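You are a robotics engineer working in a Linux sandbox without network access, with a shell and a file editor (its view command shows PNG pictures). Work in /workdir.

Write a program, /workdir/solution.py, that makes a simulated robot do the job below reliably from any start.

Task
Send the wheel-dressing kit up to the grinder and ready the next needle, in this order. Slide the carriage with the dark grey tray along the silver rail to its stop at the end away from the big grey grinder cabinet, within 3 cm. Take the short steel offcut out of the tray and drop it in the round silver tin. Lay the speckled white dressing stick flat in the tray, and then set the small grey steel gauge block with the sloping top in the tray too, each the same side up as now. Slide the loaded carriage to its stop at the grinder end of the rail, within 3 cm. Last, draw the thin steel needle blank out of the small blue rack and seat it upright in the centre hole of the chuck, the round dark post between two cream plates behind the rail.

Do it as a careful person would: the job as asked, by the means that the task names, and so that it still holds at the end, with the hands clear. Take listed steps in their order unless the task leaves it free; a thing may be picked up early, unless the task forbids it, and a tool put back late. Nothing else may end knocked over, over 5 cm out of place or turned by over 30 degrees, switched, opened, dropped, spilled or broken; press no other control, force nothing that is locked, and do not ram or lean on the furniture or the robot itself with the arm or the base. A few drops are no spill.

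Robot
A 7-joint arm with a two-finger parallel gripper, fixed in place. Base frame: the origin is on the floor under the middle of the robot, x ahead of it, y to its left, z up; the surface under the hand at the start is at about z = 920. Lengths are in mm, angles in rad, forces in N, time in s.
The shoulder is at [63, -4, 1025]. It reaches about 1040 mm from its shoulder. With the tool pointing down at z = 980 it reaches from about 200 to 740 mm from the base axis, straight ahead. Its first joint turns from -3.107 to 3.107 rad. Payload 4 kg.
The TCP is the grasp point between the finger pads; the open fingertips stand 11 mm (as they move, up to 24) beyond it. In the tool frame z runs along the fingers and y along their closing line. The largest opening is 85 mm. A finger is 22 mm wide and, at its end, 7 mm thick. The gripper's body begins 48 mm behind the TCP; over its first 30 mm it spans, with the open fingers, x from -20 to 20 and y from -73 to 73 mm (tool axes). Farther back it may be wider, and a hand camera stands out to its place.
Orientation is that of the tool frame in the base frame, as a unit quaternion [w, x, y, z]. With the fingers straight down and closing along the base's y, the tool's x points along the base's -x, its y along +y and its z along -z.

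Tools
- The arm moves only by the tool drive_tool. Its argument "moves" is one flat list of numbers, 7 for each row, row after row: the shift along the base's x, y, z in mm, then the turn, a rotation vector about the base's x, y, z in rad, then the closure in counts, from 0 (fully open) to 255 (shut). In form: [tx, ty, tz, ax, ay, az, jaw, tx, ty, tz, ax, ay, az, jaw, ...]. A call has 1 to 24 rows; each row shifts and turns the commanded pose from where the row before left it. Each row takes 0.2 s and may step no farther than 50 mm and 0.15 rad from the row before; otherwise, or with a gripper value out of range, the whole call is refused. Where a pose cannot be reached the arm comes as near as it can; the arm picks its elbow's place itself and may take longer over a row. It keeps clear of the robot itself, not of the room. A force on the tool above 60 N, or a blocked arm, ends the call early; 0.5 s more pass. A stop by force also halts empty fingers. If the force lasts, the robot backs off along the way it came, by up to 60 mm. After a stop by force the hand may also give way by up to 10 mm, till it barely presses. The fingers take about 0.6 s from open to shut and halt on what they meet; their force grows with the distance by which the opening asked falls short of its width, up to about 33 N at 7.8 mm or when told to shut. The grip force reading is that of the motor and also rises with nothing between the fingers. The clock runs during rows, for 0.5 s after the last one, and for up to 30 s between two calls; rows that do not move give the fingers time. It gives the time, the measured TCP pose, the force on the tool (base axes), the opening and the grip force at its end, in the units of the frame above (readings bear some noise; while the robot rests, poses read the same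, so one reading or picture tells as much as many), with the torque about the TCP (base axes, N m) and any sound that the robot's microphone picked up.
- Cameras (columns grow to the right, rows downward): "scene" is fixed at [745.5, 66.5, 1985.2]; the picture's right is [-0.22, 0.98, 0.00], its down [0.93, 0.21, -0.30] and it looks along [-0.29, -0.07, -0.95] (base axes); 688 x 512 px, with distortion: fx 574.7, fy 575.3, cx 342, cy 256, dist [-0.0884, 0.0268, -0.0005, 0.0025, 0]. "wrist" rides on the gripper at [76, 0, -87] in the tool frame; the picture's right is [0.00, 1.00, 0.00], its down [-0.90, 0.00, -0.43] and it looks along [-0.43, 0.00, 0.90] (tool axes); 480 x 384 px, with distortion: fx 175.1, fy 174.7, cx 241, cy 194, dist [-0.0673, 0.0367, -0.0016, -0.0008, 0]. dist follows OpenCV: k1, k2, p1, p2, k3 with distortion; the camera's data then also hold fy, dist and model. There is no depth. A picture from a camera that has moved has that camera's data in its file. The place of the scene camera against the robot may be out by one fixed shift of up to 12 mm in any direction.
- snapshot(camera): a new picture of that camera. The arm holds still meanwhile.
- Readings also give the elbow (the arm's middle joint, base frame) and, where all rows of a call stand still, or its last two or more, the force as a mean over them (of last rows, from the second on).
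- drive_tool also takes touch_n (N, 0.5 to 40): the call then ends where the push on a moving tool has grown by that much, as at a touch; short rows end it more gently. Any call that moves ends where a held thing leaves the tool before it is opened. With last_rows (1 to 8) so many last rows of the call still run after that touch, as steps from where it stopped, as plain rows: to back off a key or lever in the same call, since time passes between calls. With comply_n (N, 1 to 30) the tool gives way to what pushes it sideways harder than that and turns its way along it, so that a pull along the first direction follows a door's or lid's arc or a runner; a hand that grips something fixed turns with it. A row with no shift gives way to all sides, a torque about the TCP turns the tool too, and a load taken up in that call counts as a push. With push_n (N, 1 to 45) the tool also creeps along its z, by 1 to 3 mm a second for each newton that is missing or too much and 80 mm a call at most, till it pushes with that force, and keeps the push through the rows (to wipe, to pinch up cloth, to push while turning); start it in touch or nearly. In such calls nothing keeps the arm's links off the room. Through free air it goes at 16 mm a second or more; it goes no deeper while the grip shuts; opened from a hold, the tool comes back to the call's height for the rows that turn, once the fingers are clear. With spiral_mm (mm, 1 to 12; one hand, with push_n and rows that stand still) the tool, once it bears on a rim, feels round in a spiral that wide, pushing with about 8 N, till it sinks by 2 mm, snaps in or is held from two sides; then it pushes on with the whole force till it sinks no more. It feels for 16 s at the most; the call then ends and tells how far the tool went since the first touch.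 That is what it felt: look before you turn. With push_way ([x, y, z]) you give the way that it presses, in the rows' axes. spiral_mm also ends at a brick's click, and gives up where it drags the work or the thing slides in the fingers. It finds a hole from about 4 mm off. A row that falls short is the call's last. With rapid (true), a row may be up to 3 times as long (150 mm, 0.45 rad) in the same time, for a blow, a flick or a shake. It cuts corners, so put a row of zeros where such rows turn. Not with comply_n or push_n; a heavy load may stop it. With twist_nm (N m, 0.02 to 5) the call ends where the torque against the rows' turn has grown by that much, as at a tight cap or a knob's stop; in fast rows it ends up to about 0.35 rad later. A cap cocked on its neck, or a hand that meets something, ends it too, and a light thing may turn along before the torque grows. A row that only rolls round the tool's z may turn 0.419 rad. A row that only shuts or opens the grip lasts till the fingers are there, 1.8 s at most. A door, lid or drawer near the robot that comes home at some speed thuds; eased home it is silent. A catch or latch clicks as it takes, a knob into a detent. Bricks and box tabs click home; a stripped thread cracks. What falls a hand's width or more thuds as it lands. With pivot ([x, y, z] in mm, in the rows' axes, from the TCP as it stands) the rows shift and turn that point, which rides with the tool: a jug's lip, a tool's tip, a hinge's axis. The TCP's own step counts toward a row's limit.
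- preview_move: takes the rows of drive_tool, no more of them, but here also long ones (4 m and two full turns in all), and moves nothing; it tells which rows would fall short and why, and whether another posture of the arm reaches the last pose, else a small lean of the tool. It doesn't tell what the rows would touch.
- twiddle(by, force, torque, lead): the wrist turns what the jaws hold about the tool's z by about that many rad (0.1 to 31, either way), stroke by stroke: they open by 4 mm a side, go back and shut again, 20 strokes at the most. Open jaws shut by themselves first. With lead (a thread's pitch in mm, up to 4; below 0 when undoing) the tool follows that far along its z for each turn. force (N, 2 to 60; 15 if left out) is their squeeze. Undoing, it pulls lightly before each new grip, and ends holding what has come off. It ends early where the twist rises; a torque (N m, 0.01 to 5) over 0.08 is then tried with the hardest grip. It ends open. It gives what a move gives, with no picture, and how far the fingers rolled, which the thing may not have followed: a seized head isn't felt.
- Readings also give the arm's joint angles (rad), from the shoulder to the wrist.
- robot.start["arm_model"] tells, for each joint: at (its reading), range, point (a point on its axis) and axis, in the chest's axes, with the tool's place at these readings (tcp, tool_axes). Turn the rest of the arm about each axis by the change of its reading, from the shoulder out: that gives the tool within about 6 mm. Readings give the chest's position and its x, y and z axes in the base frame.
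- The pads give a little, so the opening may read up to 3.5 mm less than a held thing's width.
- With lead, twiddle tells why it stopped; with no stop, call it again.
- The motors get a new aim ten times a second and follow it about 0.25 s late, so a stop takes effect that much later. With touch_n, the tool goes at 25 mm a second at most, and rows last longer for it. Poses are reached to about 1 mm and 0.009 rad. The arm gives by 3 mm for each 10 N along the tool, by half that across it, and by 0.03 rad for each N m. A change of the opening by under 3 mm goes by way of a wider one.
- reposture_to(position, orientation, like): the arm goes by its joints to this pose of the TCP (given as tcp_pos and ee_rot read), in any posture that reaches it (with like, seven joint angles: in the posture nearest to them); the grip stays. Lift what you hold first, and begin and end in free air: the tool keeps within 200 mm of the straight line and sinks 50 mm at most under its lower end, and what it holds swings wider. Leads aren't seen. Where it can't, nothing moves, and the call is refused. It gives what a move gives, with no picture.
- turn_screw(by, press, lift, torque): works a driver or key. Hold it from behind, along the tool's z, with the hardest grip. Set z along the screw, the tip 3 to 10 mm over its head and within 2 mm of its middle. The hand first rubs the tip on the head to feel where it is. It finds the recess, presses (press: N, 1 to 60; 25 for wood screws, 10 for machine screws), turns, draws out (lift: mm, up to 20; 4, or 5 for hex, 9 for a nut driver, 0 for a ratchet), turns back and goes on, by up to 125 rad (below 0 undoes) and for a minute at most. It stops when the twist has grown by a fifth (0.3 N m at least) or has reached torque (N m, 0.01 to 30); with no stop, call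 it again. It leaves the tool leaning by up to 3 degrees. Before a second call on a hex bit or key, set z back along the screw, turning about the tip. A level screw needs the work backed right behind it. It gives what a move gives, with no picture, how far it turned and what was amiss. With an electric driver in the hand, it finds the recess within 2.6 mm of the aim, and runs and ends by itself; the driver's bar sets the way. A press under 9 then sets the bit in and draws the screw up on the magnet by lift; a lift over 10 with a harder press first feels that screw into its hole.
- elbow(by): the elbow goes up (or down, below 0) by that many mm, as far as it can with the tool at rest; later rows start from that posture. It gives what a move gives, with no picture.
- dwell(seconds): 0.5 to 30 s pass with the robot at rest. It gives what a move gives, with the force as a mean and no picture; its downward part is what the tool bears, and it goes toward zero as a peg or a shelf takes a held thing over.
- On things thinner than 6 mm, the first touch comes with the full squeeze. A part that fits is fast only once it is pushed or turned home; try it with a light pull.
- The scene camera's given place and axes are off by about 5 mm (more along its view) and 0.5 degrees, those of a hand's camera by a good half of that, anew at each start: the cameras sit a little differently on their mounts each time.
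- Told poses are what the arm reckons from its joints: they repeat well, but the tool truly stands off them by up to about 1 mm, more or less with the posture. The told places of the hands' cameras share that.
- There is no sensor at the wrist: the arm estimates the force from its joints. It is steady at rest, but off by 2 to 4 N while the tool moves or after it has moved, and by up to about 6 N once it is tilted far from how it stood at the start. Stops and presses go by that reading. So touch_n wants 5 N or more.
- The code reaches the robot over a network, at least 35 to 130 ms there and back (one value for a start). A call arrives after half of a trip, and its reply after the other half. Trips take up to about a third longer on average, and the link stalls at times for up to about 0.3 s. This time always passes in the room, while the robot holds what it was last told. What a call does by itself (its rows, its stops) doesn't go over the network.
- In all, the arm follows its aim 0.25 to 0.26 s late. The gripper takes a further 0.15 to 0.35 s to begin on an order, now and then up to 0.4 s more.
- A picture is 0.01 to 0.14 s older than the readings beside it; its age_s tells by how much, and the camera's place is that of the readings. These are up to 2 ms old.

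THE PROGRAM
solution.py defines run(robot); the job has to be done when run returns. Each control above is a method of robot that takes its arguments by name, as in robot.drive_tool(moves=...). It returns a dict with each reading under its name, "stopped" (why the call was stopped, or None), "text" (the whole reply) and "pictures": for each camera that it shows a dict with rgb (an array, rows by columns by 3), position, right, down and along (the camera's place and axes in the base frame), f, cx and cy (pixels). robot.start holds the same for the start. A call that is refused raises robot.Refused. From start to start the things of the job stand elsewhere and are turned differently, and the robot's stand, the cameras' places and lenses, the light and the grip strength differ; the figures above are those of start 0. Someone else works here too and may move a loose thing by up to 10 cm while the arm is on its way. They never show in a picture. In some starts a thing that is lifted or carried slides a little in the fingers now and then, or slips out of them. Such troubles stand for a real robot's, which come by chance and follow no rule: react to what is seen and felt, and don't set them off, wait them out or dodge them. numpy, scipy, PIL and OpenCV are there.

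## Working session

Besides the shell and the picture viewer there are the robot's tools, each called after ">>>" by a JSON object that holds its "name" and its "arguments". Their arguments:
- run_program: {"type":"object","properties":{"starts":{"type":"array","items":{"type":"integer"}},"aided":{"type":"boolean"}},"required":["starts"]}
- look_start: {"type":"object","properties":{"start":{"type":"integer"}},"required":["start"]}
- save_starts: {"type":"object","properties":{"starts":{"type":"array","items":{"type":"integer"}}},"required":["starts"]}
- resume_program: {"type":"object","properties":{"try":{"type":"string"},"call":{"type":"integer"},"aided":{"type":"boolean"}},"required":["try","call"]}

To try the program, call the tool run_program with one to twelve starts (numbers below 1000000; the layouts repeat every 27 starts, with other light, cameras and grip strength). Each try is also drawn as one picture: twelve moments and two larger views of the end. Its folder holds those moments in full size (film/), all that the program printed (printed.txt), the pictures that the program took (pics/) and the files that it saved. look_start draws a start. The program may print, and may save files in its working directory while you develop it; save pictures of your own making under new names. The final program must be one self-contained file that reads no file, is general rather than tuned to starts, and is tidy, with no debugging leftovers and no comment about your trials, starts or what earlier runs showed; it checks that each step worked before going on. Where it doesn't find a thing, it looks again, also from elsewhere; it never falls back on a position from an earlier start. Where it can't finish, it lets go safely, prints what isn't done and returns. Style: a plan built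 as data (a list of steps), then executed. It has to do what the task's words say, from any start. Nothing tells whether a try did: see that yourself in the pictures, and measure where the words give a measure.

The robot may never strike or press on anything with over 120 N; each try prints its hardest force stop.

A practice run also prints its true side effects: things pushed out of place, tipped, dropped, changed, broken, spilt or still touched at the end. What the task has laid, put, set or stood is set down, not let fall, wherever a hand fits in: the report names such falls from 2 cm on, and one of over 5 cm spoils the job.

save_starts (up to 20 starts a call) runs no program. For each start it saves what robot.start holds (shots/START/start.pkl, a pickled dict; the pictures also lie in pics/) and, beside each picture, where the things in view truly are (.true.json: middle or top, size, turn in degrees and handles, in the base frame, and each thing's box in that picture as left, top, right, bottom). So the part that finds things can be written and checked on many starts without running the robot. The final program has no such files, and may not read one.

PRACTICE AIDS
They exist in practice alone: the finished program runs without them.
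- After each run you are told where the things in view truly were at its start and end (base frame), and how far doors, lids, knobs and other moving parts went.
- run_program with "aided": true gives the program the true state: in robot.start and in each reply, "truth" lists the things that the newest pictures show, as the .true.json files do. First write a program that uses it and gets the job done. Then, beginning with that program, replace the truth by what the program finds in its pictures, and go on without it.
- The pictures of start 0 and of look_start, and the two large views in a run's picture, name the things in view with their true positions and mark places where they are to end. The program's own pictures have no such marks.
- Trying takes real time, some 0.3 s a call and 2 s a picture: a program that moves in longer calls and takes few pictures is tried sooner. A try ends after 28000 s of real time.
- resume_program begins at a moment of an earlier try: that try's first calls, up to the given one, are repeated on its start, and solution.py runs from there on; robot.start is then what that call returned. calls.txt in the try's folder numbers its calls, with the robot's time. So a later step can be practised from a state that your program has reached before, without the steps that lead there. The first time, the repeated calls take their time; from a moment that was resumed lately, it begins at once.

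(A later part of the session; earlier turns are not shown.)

```bash
cd /workdir && sed -n 620,1250p solution.py
```

```text
    return min(tipped, key=lambda thing: crookedness(view, thing))


def find_rod(view, rail, zone, shape, columns, least):
    """The best fitting steel rod of this size that lies in the zone, outside the obstacles, or None."""
    zone = visible_part(view, rail, zone)
    if zone is None:
        return None
    image, twist = view.tone(0.6), 3.5 / shape.length
    off_edges = 0.15 * (zone.floor == RAIL_TOP)
    yaws = np.arange(off_edges - np.pi / 2, np.pi / 2 - off_edges, twist)
    rough = best_rod(view, image, rail, zone, shape, columns, 1.0, yaws)
    yaws = rough.yaw - rail.yaw + twist * np.linspace(-1, 1, 11)
    rod = best_rod(view, image, rail, zone_around(rail, rough.origin, 4), shape, columns, 0.5, yaws)
    return rod if rod.score > least else None


def ridge(view, points, axis):
    """How much a needle through the points would differ in colour from both its sides, 0 to 1."""
    aside = unit(np.cross(points - view.pos, axis))
    uv = view.project(points)
    step = view.project(points + aside) - uv
    smooth = cv2.split(np.log(cv2.GaussianBlur(view.rgb, (0, 0), 0.6) + 15))
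    left, *lines, right = (np.array([pick_pixels(colour, uv + offset * step) for colour in smooth])
                           for offset in (-3.8, -1.1, 0, 1.1, 3.8))
    contrast = np.sqrt(np.maximum(((lines - left) * (lines - right)).mean(1), 0)).mean(0)
    return view.sees(points) * contrast / (contrast + 0.18)


def find_upright(views, mouths):
    """The needle that stands in one of these holes: (hole, place at its mouth, way up, score)."""
    heights = np.arange(6.0, 79, 1.5)[:, None]
    leans = lattice(spread(-0.066, 0.066, 0.006), spread(-0.066, 0.066, 0.006), [0])
    best = None
    for mouth in mouths:
        starts = mouth + leans * RACK_DEPTH / 2
        points = starts[:, None] + heights * (leans + UP)[:, None]
        in_sight = np.maximum(sum(view.sees(points).sum(1) for view in views), len(heights))
        scores = sum(ridge(view, points, UP).sum(1) for view in views) / in_sight
        k = scores.argmax()
        if best is None or scores[k] > best[3]:
            best = mouth, starts[k], unit(leans[k] + UP), scores[k]
    return best


def needle_at_mouth(view, mouth, axis):
    """Whether a needle shows just over this hole of the rack."""
    aside = np.outer(spread(-5, 5, 0.5), unit(np.cross(mouth - view.pos, axis)))
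    return ridge(view, mouth + aside[:, None] + np.outer(spread(7, 14, 1), axis), axis).mean(1).max() > 0.35


def best_needle(views, pairs):
    """The needle that fits the pictures best, on any of the lines through these pairs of points."""
    ways, steps = unit(pairs[:, 1:] - pairs[:, :1]), np.arange(-120.0, 121, 2)
    points = pairs.mean(1, keepdims=True) + steps[:, None] * ways
    shown = np.sort([ridge(view, points, ways) for view in views], 0)
    total = np.cumsum(shown[:-1].mean(0) * (points[..., 2] > BENCH - 6), 1)
    count, margin = NEEDLE.length // 2, 10
    first = np.arange(margin, len(steps) - count - margin)

    def mean(start, end):
        return (total[:, first + end] - total[:, first + start]) / (end - start)

    ends = mean(0, 4) - mean(-4, 0) + mean(count - 4, count) - mean(count, count + 4)
    scores = mean(0, count) + 0.1 * ends - 0.6 * np.maximum(mean(-margin, -1), mean(count + 1, count + margin))
    line, start = np.unravel_index(scores.argmax(), scores.shape)
    return Rod(points[line, first[start] + 1:][:count].mean(0), ways[line, 0], scores[line, start])


def fit_needle(views, part):
    """The needle in space, given a part of it as the first picture shows it, laid on a level."""
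    ends = part.to_base(np.outer([-0.5, 0.5], [part.shape.length, 0, 0]) + UP * NEEDLE.width / 2)
    heights = lattice(*[spread(BENCH - 2, BENCH + 90, 2)] * 2)
    rod = best_needle(views, views[0].at_height(ends, heights[..., None]))
    for step in (3, 3, 1.5, 1.5, 0.8, 0.4):
        aside = unit(np.cross(UP, rod.way))
        moves = lattice(*[[0, -step, step]] * 4).reshape(-1, 2, 2) @ [aside, np.cross(rod.way, aside)]
        rod = best_needle(views, rod.middle + np.outer([-0.5, 0.5], rod.way) * NEEDLE.length + moves)
    return rod


def find_tip(view, rail, tip):
    """A point on the line of sight to the hanging needle's end, seen dark against the rail, or None."""
    sight = unit(tip - view.pos)
    aside = unit(np.cross(sight, UP))
    along = np.cross(aside, sight)
    ups, sides = np.arange(-25, 25, 0.1), np.arange(-9, 9, 0.2)
    points = tip + ups[:, None, None] * along + sides[:, None] * aside
    on_rail = abs(rail.to_local(view.at_height(points, RAIL_TOP))[..., 0]) < RAIL_HALF - 3
    ups, points = ups[on_rail.all(1)], points[on_rail.all(1)]
    if len(ups) < 60:
        return None
    shade = view.sample(cv2.GaussianBlur(view.grey, (0, 0), 0.6), points)
    dark = 1 - shade / np.median(shade, axis=1, keepdims=True)
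    near = abs(sides - sides[dark[-30:].mean(0).argmax()]) < 2.5
    depth = dark[:, near].mean(1)
    end = np.argmin(np.cumsum(depth - depth[-30:].mean() / 2))
    if depth[-30:].mean() < 0.08 or not 15 < end < len(ups) - 30:
        return None
    end = np.argmin(np.cumsum(depth - depth[end + 15:end + 45].mean() / 2))
    profile = dark[end + 10:end + 70].mean(0)
    weight = near * np.clip(profile / profile[near].max() - 0.25, 0, 0.4)
    rounding = NEEDLE.width / 2 * abs(sight[2]) * np.pi / 4
    return tip + (ups[end] + rounding) * along + (weight @ sides) / weight.sum() * aside


# ---------------------------------------------------------------- the arm

class Arm:
    """Moves, grip and pictures, on top of the robot's controls."""

    def __init__(self, robot):
        self.robot = robot
        self.reading = start = robot.start
        self.jaw = 0
        self.held = None
        self.parted = None
        self.mount = None
        joints = np.array(start["arm_model"]["point"], float)
        self.shoulder = np.array(start["chest position"]) + at_level(joints[0], joints[1][2])
        self.upper = np.linalg.norm(joints[3] - joints[1])
        self.fore = np.linalg.norm(joints[5] - joints[3])
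        self.hand = np.linalg.norm(start["arm_model"]["tcp"] - joints[5])
        self.eye = self.rot.T @ (np.array(start["pictures"]["wrist"]["position"]) - self.pos)

    @property
    def pos(self):
        return np.array(self.reading["tcp_pos"], float)

    @property
    def rot(self):
        return Rotation.from_quat(np.roll(self.reading["ee_rot"], -1)).as_matrix()

    @property
    def width(self):
        return float(self.reading["width"])

    def bearing(self, pos):
        return np.arctan2(pos[1] - self.shoulder[1], pos[0] - self.shoulder[0])

    def posture(self, pos, rot):
        """The joint angles that give this pose with the elbow up, or None if it is too far or near."""
        wrist = pos - self.hand * rot[:, 2] - self.shoulder
        out = np.hypot(wrist[0], wrist[1])
        cosine = (wrist @ wrist - self.upper ** 2 - self.fore ** 2) / (2 * self.upper * self.fore)
        if abs(cosine) > 1 or out < 90:
            return None
        bend = np.arccos(cosine)
        lift = np.arctan2(out, wrist[2]) - np.arctan2(self.fore * np.sin(bend), self.upper + self.fore * cosine)
        swivel = np.arctan2(wrist[1], wrist[0])
        side = heading(swivel + np.pi / 2)
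        forearm = turn(side * (lift + bend)) @ UP
        hinge = unit(np.cross(forearm, rot[:, 2]))
        twist = np.arctan2(np.cross(hinge, side) @ forearm, hinge @ side)
        roll = np.arctan2(rot[:, 0] @ hinge, -rot[:, 1] @ hinge)
        return np.array([swivel, lift, 0.0, bend, twist, np.arccos(forearm @ rot[:, 2]), roll])

    def reaches(self, pos, rot):
        q = self.posture(pos, rot)
        return q is not None and 0.3 < q[3] < 2.45 and q[5] < 1.97 and abs(q[6]) < 2.85

    def leaned(self, pos, rot):
        """`rot`, with the fingers swung outwards as far as it takes to reach `pos`."""
        axis = heading(self.bearing(pos) - np.pi / 2)
        for lean in np.arange(0, 0.9, 0.04):
            if self.reaches(pos, turn(axis * lean) @ rot):
                return turn(axis * lean) @ rot
        return rot

    def attitude(self, pos, rot):
        """The tool's lean (two numbers) and roll, as seen along the arm."""
        local = turn(-UP * self.bearing(pos)) @ rot @ tool_rot(0).T
        lean = np.cross(UP, local[:, 2]) / np.sinc(np.arccos(min(local[2, 2], 1.0)) / np.pi)
        rest = turn(-lean) @ local
        return np.array([lean[0], lean[1], np.arctan2(rest[1, 0], rest[0, 0])])

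    def line(self, start, end, step=40.0):
        """Poses a row apart on a straight line; the wrist rolls the way that its joint allows."""
        first, last = self.attitude(*start), self.attitude(*end)
        count = max(1, int(np.ceil(np.linalg.norm(end[0] - start[0]) / step)))
        while True:
            poses = []
            for part in np.linspace(0, 1, count + 1):
                pos = start[0] + part * (end[0] - start[0])
                lean_x, lean_y, roll = first + part * (last - first)
                poses.append((pos, turn(UP * self.bearing(pos)) @ turn([lean_x, lean_y, 0]) @ tool_rot(roll)))
            if all(np.linalg.norm(rotvec(b[1] @ a[1].T)) < 0.135 for a, b in zip(poses, poses[1:])):
                return poses
            count += 1 + count // 8

    def path(self, waypoints, step):
        legs = [self.line(start, end, step)[1:] for start, end in zip(waypoints, waypoints[1:])]
        return [waypoints[0], *chain(*legs)]

    def drive(self, steps, **options):
        """Run rows (shift and turn); True if something stopped them."""
        for first in range(0, len(steps), 24):
            moves = [float(value) for step in steps[first:first + 24] for value in (*step, self.jaw)]
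            self.reading = self.robot.drive_tool(moves=moves, **options)
            self.check_hold()
            if self.reading["stopped"]:
                return True
        return False

    def check_hold(self):
        if self.held and self.width < self.held.width * 0.72:
            name = self.held.shape.name
            self.part()
            raise Setback(f"the {name} slipped out of the fingers")

    def part(self):
        """Note that the hand is empty, and the pose in which its load left it."""
        if self.held:
            self.held, self.parted = None, (self.pos, self.rot)

    def follow(self, *waypoints, step=40.0):
        """Go through the poses on straight lines, in stages: leaning the tool swings the elbow out."""
        stage = []
        for pose in self.path([(self.pos, self.rot), *waypoints], step)[1:]:
            if stage and pose[1][:, 2] @ self.rot[:, 2] < np.cos(0.36):
                self.go_through(stage)
                stage = []
            stage.append(pose)
        self.go_through(stage + stage[-1:])

    def go_through(self, poses):
        pairs = zip([(self.pos, self.rot)] + poses, poses)
        stopped = self.drive([np.r_[b[0] - a[0], rotvec(b[1] @ a[1].T)] for a, b in pairs])
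        if stopped or np.linalg.norm(self.pos - poses[-1][0]) > 8:
            raise Setback("the arm did not get where it was sent")
        self.raise_elbow()

    def shift(self, delta, step=25.0, touch=None):
        """Move without turning; with `touch`, end at a touch. True if it ended early."""
        count = max(1, int(np.ceil(np.linalg.norm(delta) / step)))
        options = {"touch_n": touch} if touch else {}
        return self.drive([np.r_[np.asarray(delta) / count, 0, 0, 0]] * count, **options)

    def lower(self, z, step=5.0, touch=8.0):
        """Go down to the height z; True if something is in the way, felt twice."""
        while self.shift(UP * (z - self.pos[2]), step, touch) and self.pos[2] > z + 1.5:
            height = self.pos[2]
            self.shift(UP * max(z - height, -6.0), 1.0, touch)
            if height - self.pos[2] < 2:
                break
        return self.pos[2] > z + 1.5

    def open_to(self, width):
        self.part()
        self.jaw = round(float(np.interp(width, [0, 1, 18, 42, 64.8, WIDE_OPEN], [255, 248, 200, 130, 60, 0])))
        if abs(self.width - width) > 1:
            self.drive([np.zeros(6)] * 3)

    def shut(self):
        self.jaw = 255
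        self.drive([np.zeros(6)] * 4)

    def unwind(self, pos, rot):
        """Go by the joints to this pose, with the elbow up and the upper arm untwisted."""
        for _ in range(3):
            self.reading = self.robot.reposture_to(
                position=pos.tolist(), orientation=np.roll(Rotation.from_matrix(rot).as_quat(), 1).tolist(),
                like=self.posture(pos, rot).tolist())
            if abs(wrap(self.reading["joint angles"][2])) < 0.5:
                break

    def raise_elbow(self):
        wrist = self.pos - self.hand * self.rot[:, 2]
        aside = (np.array(self.reading["elbow"]) - self.shoulder) @ heading(self.bearing(wrist) + np.pi / 2)
        if abs(aside) > 75:
            self.reading = self.robot.elbow(by=300)
            self.check_hold()

    def calibrate(self):
        for opening in KNUCKLE_HOLES:
            if self.mount is None:
                self.open_to(opening)
                self.mount = calibrate_mount(self.hand_view(), self.pos, self.rot, opening)
        self.open_to(WIDE_OPEN)

    def scene_view(self):
        return View(self.robot.snapshot(camera="scene")["pictures"]["scene"])

    def hand_view(self):
        """A picture from the hand, with the gripper masked out."""
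        view = View(self.robot.snapshot(camera="wrist")["pictures"]["wrist"], self.mount)
        for box in hand_boxes(self.width)[0]:
            view.hide(self.pos + lattice(*[spread(*span, 15) for span in box]) @ self.rot.T)
        return view


# ---------------------------------------------------------------- looking, moving and gripping

BENCH_ZONE = Zone((BENCH_EDGE - 7, -50), (-640, 520), BENCH)
RAIL_ZONE = Zone((-40, 35), (-650, 295), RAIL_TOP)
CARDS_ZONE = Zone((-290, -90), (370, 580), BENCH)
STATIONS = (-270, 90, 380)
REST = (-200, 0, BENCH + 240)
LANE_X = -98.0
AT_STOP = 22.0
ASIDE = -290.0
HOVER = 45.0
RELEASE = 7.0
ASKEW = 0.7
ROLL_OVER = 0.9
NEEDLE_PITCH = 0.45
NEEDLE_OPENING = 18.0
DRAWN_GAP = 22.0
NUDGES = ((0, 0), (0, 0), (1.5, 0), (0, 0), (-1.5, 0), (0, 1.3), (0, -1.3), (3, 0), (-3, 0))

# A thing in the hand: the gripped width, and the tool's pose in the thing's frame.
Hold = namedtuple("Hold", "shape width pos rot")
# Where the open hand comes down, and which way it then edges on, by feel, before it shuts.
Grasp = namedtuple("Grasp", "pos rot opening edging hold")


class Job:
    """What is known of the bench, and the skills that the steps are made of."""

    def __init__(self, robot):
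        self.arm = Arm(robot)
        self.rail = None
        self.scene_rail = None
        self.tray = None
        self.things = {}
        self.taken = {}
        self.tries = 0
        self.missed = []
        self.mouth = np.full(3, np.inf)
        self.bore = None
        self.tip = None
        self.grip = None
< truncated lines 333-356 >
... (place - self.tray)
        self.tray = place

    def machine(self):
        columns = [Column(self.rail, *part) for part in (
            ((CHAIN_X, -31), (-450, 330), BENCH + 22),  # cable chain
            ((-31, 31), RAIL_ENDS, RAIL_TOP),           # rail
            ((-42, 42), (310, 460), BENCH + 62),        # end block and motor
            ((58, 143), (-66, 66), PLATE_TOP),          # chuck and plates
            ((60, 205), (90, 330), BENCH + 110),        # index wheel
            ((62, 190), (-285, -95), BENCH + 290),      # stack of pallets
            ((0, 400), (455, 900), BENCH + 400),        # housing
            ((-400, 400), (-1200, -680), BENCH + 900))]  # grinder
        control_panel = Frame(self.rail.to_base([-420, -540, 0]), self.rail.yaw - 0.36)
        columns.append(Column(control_panel, (-400, 85), (-200, 25), BENCH + 400))
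        if self.tray is not None:
            x, y = TRAY_OUTER
            columns += self.tray_walls() + [Column(self.tray_frame(), (-x, x), (-y, y), TRAY_FLOOR)]
        return columns

    def obstacles(self, floor=BENCH, without=None):
        """Everything that stands higher than `floor`."""
        columns = self.machine() + [thing.column() for thing in self.things.values() if thing.shape is not without]
        if RACK in self.things and NEEDLE not in self.taken:
            rack, top = self.things[RACK], BENCH + RACK.height + NEEDLE.length - RACK_DEPTH
            holes = [x for x in RACK_HOLES if np.linalg.norm(rack.to_base([x, 0, RACK.height]) - self.mouth) < 6]
            columns.append(Column(rack, (min(holes or RACK_HOLES), max(holes or RACK_HOLES)), (0, 0), top, 6))
        return [column for column in columns if column.top > floor + 1]

    def body(self):
        """Points of the hand and its load, in the tool's frame."""
        hold, hand = self.arm.held, hand_points(self.arm.width)
        if hold is None:
            return hand
        return np.vstack([hand, (Thing(hold.shape, np.zeros(3), 0).points() - hold.pos) @ hold.rot])

    def room(self, poses, enough):
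        """How far the hand and its load keep from everything on the way through the poses, up to `enough`."""
        body, columns = self.body(), self.obstacles()
        return min(clearance(pos + body @ rot.T, columns, enough) for pos, rot in self.arm.path(poses, 18))

    def clear_way(self, poses, margin):
        return all(self.arm.reaches(*pose) for pose in self.arm.path(poses, 18)) and self.room(poses, margin) >= margin

    def travel(self, pos, rot, height=TRAVEL_Z):
        """Go to a pose: straight if that is short and clear, else up, across and down, around tall things."""
        arm = self.arm
        step = 25.0 if arm.held else 40.0
        if np.linalg.norm((pos - arm.pos)[:2]) < 130 and self.clear_way([(arm.pos, arm.rot), (pos, rot)], 14):
            return arm.follow((pos, rot), step=step)

        def raised(place, attitude, farthest=np.inf):
            x, y, z = self.rail.to_local(place)
            place = self.rail.to_base([min(x, farthest), y, max(z, height)])
            return place, arm.leaned(place, attitude)

        up, over = raised(arm.pos, arm.rot), raised(pos, rot)
        leave, enter = raised(arm.pos, arm.rot, -110), raised(pos, rot, -110)
        ways = [up, over], [up, enter, over], [up, leave, over], [up, leave, enter, over]
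        way = max(ways, key=lambda poses: self.room(poses, 30) - len(poses))
        arm.follow(*(way if arm.pos[2] < height - 3 else way[1:]), step=step)
        if pos[2] < height or np.linalg.norm(pos - arm.pos) > 3:
            arm.follow((pos, rot), step=step)

    def skim(self, waypoints):
        """The way over these poses that keeps the load just clear of whatever it passes."""
        body, columns = self.body(), self.obstacles()
        poses = self.arm.path([(at_level(pos, 0), rot) for pos, rot in waypoints], 22)
        heights = [lift_needed(pos + body @ rot.T, columns, 18) for pos, rot in poses]
        heights[-1] = max(heights[-1], waypoints[-1][0][2])
        heights = ndimage.grey_closing(ndimage.maximum_filter1d(heights, 3), 5)
        return [(at_level(pos, z), rot) for (pos, rot), z in zip(poses, heights)]

    def carry(self, pos, rot):
        """Bring the held thing to a pose or over it, as low as the way allows and squarely across the tray's side."""
        arm, rail = self.arm, self.rail
        ends = rail.to_local([arm.pos, pos])
        outer, inner = np.argsort(ends[:, 0])
        routes = [[]]
        if ends[outer, 0] < CHAIN_X < ends[inner, 0]:
            routes = [[ends[inner, 1] + y] for y in (0, 60, -60, 120)] + [ends[:, 1]]
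        ways = [self.skim([(arm.pos, arm.rot), *[(rail.to_base([LANE_X, y, 0]), rot) for y in route], (pos, rot)])
                for route in routes]
        ways = [way for way in ways if all(p[2] < TRAVEL_Z and arm.reaches(p, r) for p, r in way)]
        if RACK not in self.things or not ways or arm.pos[2] > TRAVEL_Z + HOVER:
            return self.travel(pos, rot)
        arm.follow(*min(ways, key=lambda way: sum((p[2] - BENCH) ** 2 for p, _ in way)), step=25)

    def back_off(self):
        """After a setback: loosen an idle grip and rise."""
        arm = self.arm
        if not arm.held and arm.jaw == 255:
            arm.open_to(arm.width + 10)
        if arm.pos[2] < TRAVEL_Z - HOVER:
            arm.shift(UP * HOVER)

    def put_back(self):
        """Return the held thing to where it was taken."""
        arm = self.arm
        pos, rot = self.taken[arm.held.shape]
        self.travel(pos + UP * HOVER, rot)
        arm.lower(pos[2], 2.0)
        arm.open_to(arm.width + RELEASE)
        arm.shift(UP * 2 * HOVER, 15)

    # -- looking

    def corrected(self, view):
        """The fixed camera's picture, its place corrected by what the hand's camera saw of the rail."""
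        view.pos = self.rail.to_base(self.scene_rail.to_local(view.pos))
        view.axes = self.rail.axes @ self.scene_rail.axes.T @ view.axes
        return view

    def look_down(self, point, z=TRAVEL_Z, rot=None):
        """Bring the hand's camera over a point, or as near as there is room, and take a picture."""
        arm = self.arm
        if rot is None:
            roll = np.clip(arm.attitude(arm.pos, arm.rot)[2], -1.2, 1.2)
            rot = tool_rot(arm.bearing(point) + roll, -0.06)
        for _ in range(3):
            pos = at_level(point - rot @ arm.eye, z)
            rot = arm.leaned(pos, rot)
        if clearance(pos + hand_points(arm.width) @ rot.T, self.obstacles()) < 16:
            if z < TRAVEL_Z:
                return self.look_down(point, z + 15, rot)
            return self.look_down(point + unit(self.rail.to_base(REST) - pos) * 15, z, rot)
        self.travel(pos, rot)
        return arm.hand_view()

    def station_view(self, y):
        return self.look_down(self.rail.to_base([-130, y, 0]), BENCH + 245, tool_rot(self.rail.yaw + np.pi / 2, 0.2))

    def chuck_views(self):
        for x, y in ((10, 90), (-50, 50), (35, 130)):
            yield self.look_down(self.rail.to_base([x, y, 0]), BENCH + 240, tool_rot(self.rail.yaw + 2.0, 0.2))

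    def find(self, view, zone, shape, doubt=0.0, blind=0):
        if shape is OFFCUT:
            return find_rod(view, self.rail, zone, shape, self.obstacles(zone.floor, shape), 0.38 - 0.4 * doubt)
        return find_thing(view, self.rail, zone, shape, 0.6 - doubt, blind)

    def still_there(self, view, thing, blind=1):
        seen = self.find(view, zone_around(self.rail, thing.origin, 12), thing.shape, 0.24, blind)
        return seen is not None and thing.agrees(seen)

    def spot(self, view):
        """The things that a picture shows on the bench."""
        found = {}
        for shape in (RACK, TIN, STICK, BLOCK, CARDS):
            if shape not in self.taken:
                thing = self.find(view, CARDS_ZONE if shape is CARDS else BENCH_ZONE, shape)
                if thing:
                    found[shape] = thing
                    view.hide(thing.points(30, 1))
        return found

    def search(self, view, shape, doubt=0.0):
        """Look for a thing on the bench, in the tray and on the rail; note what else is on the bench."""
        found = self.spot(deepcopy(view) if shape is OFFCUT else view)
        if view.pos[2] < BENCH + 450:
            self.things.update(found)
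        if shape in found:
            return found[shape]
        for other, thing in self.things.items():
            if other is not shape and other in self.taken:
                view.hide(thing.points(30, 1))
        zones = [self.tray_zone() if shape is OFFCUT else BENCH_ZONE]
        if shape in self.taken:
            zones = [self.tray_zone(), BENCH_ZONE, RAIL_ZONE]
        things = [find_block(view, self.rail, zone, 0.6 - doubt) if shape is BLOCK and shape in self.taken
                  else self.find(view, zone, shape, doubt) for zone in zones]
        return max(filter(None, things), key=lambda thing: thing.score, default=None)

    def sweep(self, shape):
        """Pictures along the whole bench, outwards from where the thing was lost, or from the hand."""
        arm, rail = self.arm, self.rail
        here = rail.to_local(arm.parted[0] if shape in self.taken else arm.pos)[1]
        for x, ys in ((-130, range(-420, 421, 140)), (-60, range(-350, 351, 140))):
            for y in sorted(ys, key=lambda y: abs(y - here - 30)):
                yield self.look_down(rail.to_base([x, y, 0]), rot=tool_rot(rail.yaw + np.pi / 2, 0.05))

    def guesses(self, shape):
        """Places where a thing may be, the likeliest first."""
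        if shape in self.things:
            yield self.things[shape].origin
        overview = [] if shape is OFFCUT else [self.corrected(self.arm.scene_view())]
        for view in chain(overview, self.sweep(shape)):
            thing = self.search(view, shape, 0.1)
            if thing:
                yield thing.origin

    def locate(self, shape):
        """Find a thing and measure it from straight above."""
        for guess in self.guesses(shape):
            for aside in ([0, 0, 0], [-45, 25, 0], [35, -35, 0], [0, 0, 0]):
                view = self.look_down(guess + aside, BENCH + 130 if shape is OFFCUT else TRAVEL_Z)
                thing = self.search(view, shape)
                if thing:
                    self.things[shape], guess = thing, thing.origin
                    if np.linalg.norm((guess - view.pos)[:2]) < 70:
                        return thing
        self.things.pop(shape, None)
        raise Setback(f"the {shape.name} is nowhere to be seen")

    def locate_tray(self, way):
        """Measure where the tray is, from above the end that is pushed to send it that way."""
        rot = tool_rot(self.rail.yaw + way * np.pi / 2)
        for x in (-45, -15, -75):
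            view = self.look_down(self.rail.to_base([x, self.tray - way * 80, 0]), rot=rot)
            expected, seen = self.tray, find_tray(view, self.rail)
            if seen is not None and abs(seen - expected) < 30:
                return self.move_tray(seen)
            if seen is None:
                seen = find_tray(self.corrected(self.arm.scene_view()), self.rail)
            if seen is not None:
                self.move_tray(seen)
        raise Setback("the tray cannot be made out")

    # -- gripping and setting down

    def grasp_options(self, thing):
        """Ways to take a thing, as (cost, yaw, gripped width, offset, edging, pitch, cant, opening, height).

        A block on its side is best taken by its ends, with the camera over its sloping face.
        A stick that lies along the cable chain can only be taken by its top.
        """
        shape, thin = thing.shape, thing.shape is OFFCUT
        ways = [(0, 0, shape.width, shape.length)]
        if thin:
            ways += [(14, askew, shape.width, shape.width) for askew in (-ASKEW, ASKEW)]
        if shape.length < 65:
            ways += [(17 if thin else 5, np.pi / 2, shape.length, shape.width)]
        pitches, cants = np.arange(-4, 5) * 0.15, [0] if thin else np.linspace(-0.24, 0.24, 5)
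        for (cost, yaw, width, length), flip, notch, pitch, cant, spare in product(
                ways, (0, np.pi), range(-3, 4), pitches, cants, (18, 10)):
            offset = notch * (7 if thin else 0.08 * length)
            edging = np.clip(offset, -length / 2 - 4.5, length / 2 + 4.5) - offset
            low_corner = np.sign(pitch) * (offset + edging) + FINGER_HALF - 7 * abs(pitch)
            if thin and pitch and abs(low_corner - 1) > max(length / 2 - 6, 2.5):
                continue
            roll = wrap(thing.yaw + yaw + flip - self.arm.bearing(thing.origin))
            cost += (1 + thin) * abs(notch) + 5 * abs(pitch) + 30 * abs(cant) + (18 - spare + abs(roll)) / 5
            if shape.taper and (yaw + flip != np.pi / 2 or pitch < 0):
                cost += 30
            opening = width + spare + 2 * FINGER_HALF * np.tan(ASKEW) * (abs(yaw) == ASKEW)
            for height in (0, shape.height - 4) if shape is STICK and not (pitch or cant) else (0,):
                yield cost + 3 * height, yaw + flip, width, offset, edging, pitch, cant, opening, height

    def misses_near(self, pos, reach):
        return sum(np.linalg.norm(pos - missed) < reach for missed in self.missed)

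    def plan_grasp(self, thing):
        """The plainest grasp that the arm reaches and that keeps the hand clear of the rest."""
        others = nearby(thing.origin, self.obstacles(thing.origin[2], thing.shape))
        best, lowest = None, np.inf
        for cost, yaw, width, offset, edging, pitch, cant, opening, height in sorted(self.grasp_options(thing)):
            if cost >= lowest:
                break
            rot, tip = tool_rot(yaw, pitch, cant), finger_reach(width)
            rise = 2.5 + FINGER_HALF * abs(np.sin(pitch)) + (opening / 2 + FINGER_THICK) * abs(np.sin(cant))
            pad = heading(yaw) * offset + UP * (height + rise - 7 * rot[2, 2])
            pos, rot = thing.to_base(pad - (tip - 7) * rot[:, 2]), thing.axes @ rot
            if not (self.arm.reaches(pos, rot) and self.arm.reaches(pos + UP * HOVER, rot)):
                continue
            hand = pos + hand_points(opening) @ rot.T
            between = pos + lattice([0], spread(-opening / 2, opening / 2, 2), [tip]) @ rot.T
            slide = heading(thing.yaw + yaw) * edging
            gap = clearance(np.vstack([hand, between]), others, 14)
            if edging:
                gap = min(gap, clearance(hand + slide, others, 14) + 5)
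            cost += (14 - gap) ** 2 / 8 + 8 * self.misses_near(pos, 4)
            if gap > 1 and cost < lowest and clearance(hand, [thing.column()], 2) > 1:
                level = tool_rot(yaw, pitch)
                hold = Hold(thing.shape, width, pad + heading(yaw) * edging - (tip - 7) * level[:, 2], level)
                best, lowest = Grasp(pos, rot, opening, slide - UP * height / 4, hold), cost
        if best is None:
```

```bash
cd /workdir && cat ps.py; cat build.py; ls runs/044_start2025; python3 ps.py 044_start2025 3 113 115 118 120 234 237
```

```text
import sys,cv2,numpy as np
run=sys.argv[1]; cols=int(sys.argv[2]); ims=[]
for n in sys.argv[3:]:
    r=run
    if ':' in n: r,n=n.split(':')
    im=cv2.imread('runs/%s/pics/%03d_wrist.png'%(r,int(n))); im=cv2.resize(im,(480,384)); cv2.putText(im,n,(2,14),0,0.5,(0,255,255),1); ims.append(im)
while len(ims)%cols: ims.append(ims[0]*0)
cv2.imwrite('v/m.png',np.vstack([np.hstack(ims[i:i+cols]) for i in range(0,len(ims),cols)]))
import glob,sys
s=''.join(open(f).read() for f in sorted(glob.glob('src/*.py'))).rstrip()+'\n'
open('lib.py','w').write(s)
for extra in sys.argv[1:]: s+='\n\n'+open(extra).read()
open('solution.py','w').write(s)
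calls.txt
film
film.png
pics
printed.txt
solution.py
```

View /workdir/v/m.png

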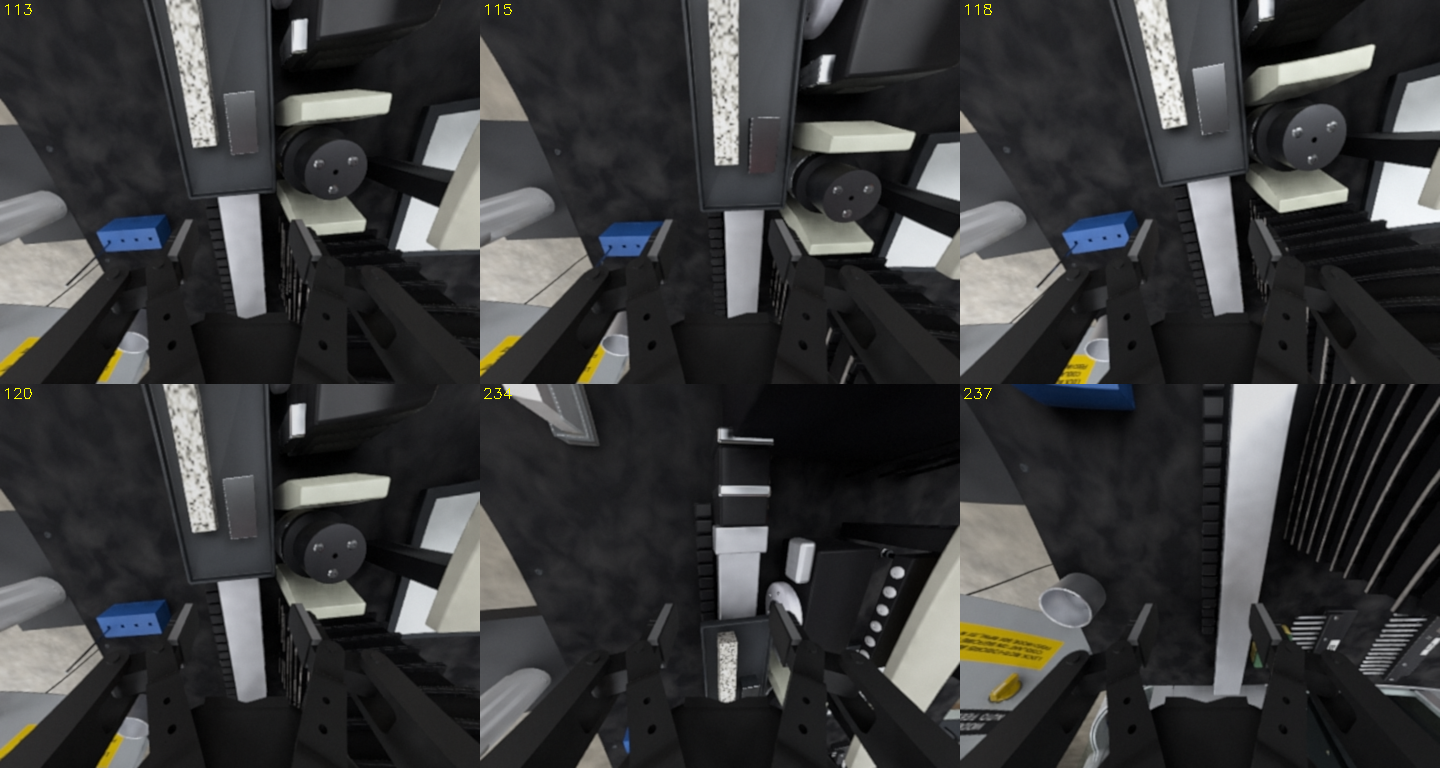

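```bash
cd /workdir && sed -n 1250,1871p solution.py | head -330
```

```text
        if best is None:
            raise Setback(f"the hand does not fit around the {thing.shape.name}")
        return best

    def pick(self, shape):
        """Find a thing, look once more from just above it, and take it."""
        arm, thing, before = self.arm, self.locate(shape), None
        for _ in range(4):
            grasp = self.plan_grasp(thing)
            arm.open_to(grasp.opening)
            self.travel(grasp.pos + UP * HOVER, grasp.rot)
            if self.still_there(arm.hand_view(), thing) or (before and thing.agrees(before)):
                break
            before, thing = thing, self.locate(shape)
        else:
            raise Setback(f"the {shape.name} does not stay put")
        self.missed.append(grasp.pos)
        self.come_down(grasp)
        if grasp.edging.any():
            arm.shift(grasp.edging, 1.0, 6)
        self.close_on(grasp.hold._replace(pos=grasp.hold.pos + UP * (arm.pos - grasp.pos)))
        arm.shift(UP * 20, 10)

    def come_down(self, grasp):
        """Lower the open hand: for the thin offcut by feeling the floor; after misses a shallower grip will do."""
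        arm, shape, z = self.arm, grasp.hold.shape, grasp.pos[2]
        if shape is OFFCUT:
            growth = (finger_reach(grasp.hold.width) - finger_reach(grasp.opening)) * -grasp.rot[2, 2]
            contact = z - 2.5 - growth
            arm.lower(contact + 8) or arm.lower(contact - 8, 1.0, 6)
            if abs(arm.pos[2] - contact) > 3.5:
                raise Setback(f"the fingers did not come down beside the {shape.name}")
            arm.shift(UP * (max(growth, 0) + 0.6))
        elif arm.lower(z) and arm.pos[2] > z + min(4 * len(self.missed), shape.face / 2):
            raise Setback(f"the fingers met something beside the {shape.name}")

    def close_on(self, hold):
        self.arm.shut()
        if not max(hold.width - 5, 0.4) < self.arm.width < hold.width + 3:
            raise Setback(f"the fingers did not close on the {hold.shape.name}")
        self.arm.held = hold._replace(width=self.arm.width)
        self.tries, self.missed = 0, []
        self.things = {shape: thing for shape, thing in self.things.items() if thing.shape is not hold.shape}
        self.taken[hold.shape] = self.arm.pos, self.arm.rot

    def plan_place(self, wish):
        """A place in the tray for the held thing, near `wish`, with room for it and for the hand."""
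        hold, tray = self.arm.held, self.tray_frame()
        others = nearby(tray.origin, self.obstacles(TRAY_FLOOR))
        hand = hand_points(hold.width + RELEASE)
        spots = product(np.arange(-27, 28, 3), np.arange(-90, 91, 6), np.arange(4) * np.pi / 2)
        best, lowest = None, np.inf
        for cost, x, y, yaw in sorted((np.hypot(x - wish[0], y - wish[1]) / 20, x, y, yaw) for x, y, yaw in spots):
            if cost >= lowest:
                break
            thing = Thing(hold.shape, tray.to_base([x, y, 0]), tray.yaw + yaw)
            pos, rot = thing.to_base(hold.pos), thing.axes @ hold.rot
            room = min(self.margin_in_tray(thing), clearance(thing.points(), others, 14))
            cost += (14 - room) ** 2 / 10 + 0.1 * np.linalg.norm(
                self.arm.attitude(pos, rot) - self.arm.attitude(self.arm.pos, self.arm.rot))
            if room < 3 or cost >= lowest or not all(self.arm.reaches(pos + UP * z, rot) for z in (0, HOVER)):
                continue
            gap = clearance(pos + hand @ rot.T, others, 8)
            cost += (8 - gap) ** 2 / 8
            if gap > 1 and cost < lowest:
                best, lowest = thing, cost
        if best is None:
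            raise Setback(f"there is no room in the tray for the {hold.shape.name}")
        return best

    def margin_in_tray(self, thing):
        return (TRAY_INNER - abs(self.tray_frame().to_local(thing.points())[:, :2])).min()

    def set_down(self, thing):
        """Lower the held thing until it bears at that place, and let go."""
        arm, hold = self.arm, self.arm.held
        pos, rot = thing.to_base(hold.pos), thing.axes @ hold.rot
        self.carry(pos + UP * 25, rot)
        arm.lower(pos[2] + 10) or arm.lower(pos[2] - 6, 1.5, 7)
        self.things[thing.shape] = thing
        arm.open_to(arm.width + RELEASE)
        arm.shift(UP * HOVER, 15)

    def lay_aside(self, yaw, suits=lambda place, rot: True):
        """Set the held thing on the open bench, to be taken anew; `yaw` is its turn from the rail's frame."""
        arm, hold, body, others = self.arm, self.arm.held, self.body(), self.obstacles()

        def pose(place):
            return place.to_base(hold.pos), place.axes @ hold.rot

        def cost(place):
            turning = np.linalg.norm(arm.attitude(*pose(place)) - arm.attitude(arm.pos, arm.rot))
            return np.linalg.norm(place.origin - arm.pos) / 20 + turning - clearance(place.points(30), others, 70)

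        def free(pos, rot):
            return arm.reaches(pos, rot) and clearance(pos + body @ rot.T, others, 15) > 14

        places = [Thing(hold.shape, self.rail.to_base([x, y, BENCH]), self.rail.yaw + yaw + flip)
                  for x, y, flip in product((-160, -120, -210), range(-300, 301, 25), (0, np.pi))]
        places = sorted((place for place in places if free(*pose(place))), key=cost)
        if not places:
            raise Setback(f"there is no room on the bench for the {hold.shape.name}")
        self.set_down(next((place for place in places if suits(place, pose(place)[1])), places[0]))
        del self.things[hold.shape]


# ---------------------------------------------------------------- the steps

def views_along(arm, band):
    """Pictures from the hand, high beside the rail."""
    for y in (160, 240, 80, 0):
        pos = band.to_base([-55, y, BENCH + 250])
        arm.follow((pos, arm.leaned(pos, tool_rot(band.yaw + 2.0, 0.2))))
        yield arm.hand_view()


def find_machine(arm):
    """Calibrate the hand's camera and find the rail's frame roughly; also gives the fixed camera's picture."""
    arm.raise_elbow()
    for y in (np.clip(arm.pos[1], -110, 250), 260, -110):
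        pos = np.array([380.0, y, BENCH + 270])
        arm.shift(pos - arm.pos, 40)
        arm.unwind(pos, tool_rot(np.pi / 2))
        arm.calibrate()
        overview = arm.scene_view()
        band = find_rail(overview)
        if band and arm.mount is not None:
            for view in chain([overview], views_along(arm, band)):
                rail = find_chuck(view, band)
                if rail:
                    return rail, overview
    raise Setback("the rail and the chuck cannot be made out")


def survey(job):
    """Measure the machine from near, and find the loose things."""
    rail, overview = find_machine(job.arm)
    job.rail = job.scene_rail = rail
    views = [job.station_view(y) for y in STATIONS]
    rail = refine_rail(views, rail)
    if rail is None:
        raise Setback("the rail cannot be made out from near")
    bores = (find_bore(view, rail.to_base([CHUCK_X, 0, CHUCK_TOP]), 35) for view in job.chuck_views())
    job.bore = next((bore for bore in bores if bore is not None), None)
    if job.bore is None:
        raise Setback("the chuck cannot be made out from near")
    job.rail = Frame(rail.to_base([0, rail.to_local(job.bore)[1], 0]), rail.yaw)
    overview = job.corrected(overview)
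    trays = [tray for tray in (find_tray(view, job.rail) for view in views[:2] + [overview]) if tray is not None]
    if not trays:
        raise Setback("the tray cannot be made out")
    job.tray = np.median(trays)
    sightings = sorted((thing for view in views for thing in job.spot(view).values()), key=lambda thing: thing.score)
    job.things = {**job.spot(overview), **{thing.shape: thing for thing in sightings}}


def surveyed(job):
    return job.rail is not None and job.tray is not None


def slide_carriage(job, way, short=0):
    """Push the tray's end with the shut fingers until the carriage is felt to stop, or is `short` of its stop."""
    arm, rail = job.arm, job.rail
    job.locate_tray(way)
    ahead = rail.axes[:, 1] * way
    behind = TRAY_OUTER[1] + FINGER_HALF
    start = rail.to_base([TRAY_X - 33, job.tray - way * (behind + 14), TRAY_RIM - 13 + finger_reach(0)])
    arm.shut()
    job.travel(start + UP * 25, tool_rot(rail.yaw + way * np.pi / 2))
    if arm.lower(start[2]):
        raise Setback("the fingers met something behind the tray")

    def room():
        return way * (STOPS[way] - rail.to_local(arm.pos)[1]) - behind

    arm.shift(ahead * max(room() - short - 12, 1), 45, touch=22)
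    for _ in range(0 if short else 6):
        before = arm.pos
        if arm.shift(ahead * 45, 2, touch=18) and (arm.pos - before) @ ahead < 3:
            break
        if room() > 60:
            arm.shift(ahead * (room() - 12), 45, touch=22)
    job.move_tray(STOPS[way] - way * room())
    arm.shift(-ahead * 12)
    arm.shift(UP * HOVER)


def carriage_at_stop(job, way):
    job.locate_tray(way)
    return job.tray_at(way)


def kit_at_stop(job, way):
    if not carriage_at_stop(job, way):
        return False
    unseen = [STICK, BLOCK]
    for x, y in ((-30, 30), (10, 0), (-70, 0), (-20, -30)):
        view = job.look_down(job.tray_frame().to_base([x, y, 0]), rot=tool_rot(job.rail.yaw + 0.9, 0.1))
        unseen = [shape for shape in unseen if not job.find(view, job.tray_zone(), shape, 0.15, 1)]
        if not unseen:
            return True
    return False


def take(job, shape):
    """Pick a thing up. After a miss, gain room: see just where the needle stands, then move the carriage aside."""
    job.tries += 1
    if job.tries == 2:
        locate_needle(job)
    in_tray = shape in job.things and job.things[shape].origin[2] > TRAY_FLOOR - 1
    if job.tries > 2 and not in_tray and job.tray > ASIDE + 50:
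        slide_carriage(job, TO_GRINDER, short=ASIDE - STOPS[TO_GRINDER])
    job.pick(shape)


def scrap_offcut(job):
    arm = job.arm
    tin = job.locate(TIN)
    if not arm.held:
        if OFFCUT in job.taken and offcut_in_tin(job):
            return
        job.things.setdefault(OFFCUT, Thing(OFFCUT, job.tray_frame().origin, 0))
        take(job, OFFCUT)
    fall = 14 if arm.width < 10 else TIN.height + 2
    for _ in range(4):
        pos = tin.origin + UP * (finger_reach(arm.width) + fall)
        hand, others = hand_points(arm.width + 2 * RELEASE), job.obstacles(without=TIN)
        rot = tool_rot(job.rail.yaw + max(np.linspace(-1.8, 1.8, 13), key=lambda roll: clearance(
            pos + hand @ tool_rot(job.rail.yaw + roll).T, others, 20) - abs(roll)))
        pos += rot[:, 0] * (arm.held.pos @ arm.held.rot[:, 0]) / 2
        job.carry(pos + UP * (TIN.height + 35 - fall), rot)
        if job.still_there(arm.hand_view(), tin, 2):
            break
        tin = job.locate(TIN)
    else:
        raise Setback("the tin does not stay put")
    if arm.lower(pos[2], touch=6) and arm.pos[2] > pos[2] + max(TIN.height - 8 - fall, 4):
        raise Setback("the hand met the tin")
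    arm.open_to(arm.width + RELEASE)
    arm.shift(UP * 65, 20)


def offcut_in_tin(job):
    """Whether the offcut shows in the tin or, where glare hides it, was felt in the fingers until let go there."""
    tin = job.locate(TIN)
    floor = tin.origin + UP * 4.5
    for height, aside in product((165, 90), ([0, 0, 0], [-40, 0, 0], [20, 35, 0], [20, -35, 0])):
        view = job.look_down(floor + aside, BENCH + height)
        for reach, radius, least in ((14, 19, 0.16), (34, 33, 0.53)):
            rod = find_rod(view, job.rail, zone_around(job.rail, floor, reach), OFFCUT, [], least)
            if rod and np.linalg.norm(rod.origin - floor) < radius:
                return True
    x, y, z = tin.to_local(job.arm.parted[0])
    return np.hypot(x, y) < 20 and z < TIN.height + 30


def rolled_over(hold):
    """The hold that sets a block, taken up on its side, on the edge of its foot, so that it settles on that."""
    edge, roll = [0, -hold.shape.width / 2, 0], turn([ROLL_OVER - np.arcsin(hold.rot[1, 2]), 0, 0])
    return hold._replace(pos=edge + roll @ (hold.pos - edge), rot=roll @ hold.rot)


def load_tray(job, shape, wish):
    """Put a thing in the tray; by way of the open bench if it lay on its side or the carriage had to make room."""
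    arm = job.arm
    for _ in range(3):
        if not arm.held:
            if job.tries == 0 and not job.tray_at(AWAY):
                slide_carriage(job, AWAY)
                if not carriage_at_stop(job, AWAY):
                    raise Setback("the carriage is not back at its stop")
            take(job, shape)
        if arm.held.shape is shape and job.tray_at(AWAY):
            return job.set_down(job.plan_place(wish))
        if arm.held.shape in BLOCK_ON_SIDE and arm.held.rot[1, 0] > 0.7:
            arm.held = rolled_over(arm.held)
        job.lay_aside(np.pi / 2 if arm.held.shape is shape else 0)
    raise Setback(f"the {shape.name} does not come to lie upright and free")


def lies_in_tray(job, shape, _wish=None):
    thing = job.locate(shape)
    return thing.shape is shape and thing.origin[2] > TRAY_FLOOR - 1 and job.margin_in_tray(thing) > 2


def locate_needle(job):
    """The needle in the rack: the mouth of its hole, its own place there and its way up; or None."""
    for side in (55, 85):
        rack = job.locate(RACK)
        rot = tool_rot(job.arm.bearing(rack.origin) + 1.5)
        views = [job.look_down(rack.origin + [x, side, 0], TRAVEL_Z - 10, rot) for x in (-75, 0, 75)]
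        *needle, score = find_upright(views, rack.to_base(lattice(RACK_HOLES, [0], [RACK.height])))
        if score > 0.33:
            job.mouth = needle[0]
            return needle
    return None


def close_on_needle(job, grip, tip, downward):
    """Shut the fingers; note in the tool's frame the grip, the end in view and the way to the needle's lower end."""
    arm = job.arm
    job.grip, job.tip = ([grip, tip] - arm.pos) @ arm.rot
    out, _, down = job.tip - job.grip
    rot = tool_rot(0, np.arctan2(out, down) - np.pi / 2)
    job.close_on(Hold(NEEDLE, NEEDLE.width, [NEEDLE.length / 2, 0, 0] - rot @ job.tip, rot))
    job.downward = downward @ arm.rot


def draw_needle(job, mouth, place, axis):
    """Take the needle with a leaning hand, so that the camera sees its lower end, and draw it out."""
    arm = job.arm
    rots = [tool_rot(arm.bearing(mouth) + roll, NEEDLE_PITCH) for roll in np.arange(2.7, 0, -0.3)]
    rot = max(rots, key=lambda r: arm.reaches(place + UP * 33, r))
    across = rot[:, 1]
    axis = unit(axis - across * (axis @ across))
    place = place - across * ((place - mouth) @ across)
    grip = place + axis * 33
    pos = grip - 5 * rot[:, 2]
    arm.open_to(30)
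    job.travel(pos + UP * 80, rot)
    if not job.still_there(arm.hand_view(), job.things[RACK]):
        raise Setback("the rack has moved")
    if arm.lower(pos[2] + 8):
        raise Setback("the fingers met something at the rack")
    arm.follow((pos, rot), step=8)
    close_on_needle(job, grip, place - axis * RACK_DEPTH, -axis)
    pull_clear(job, place, axis)


def pull_clear(job, place, axis):
```

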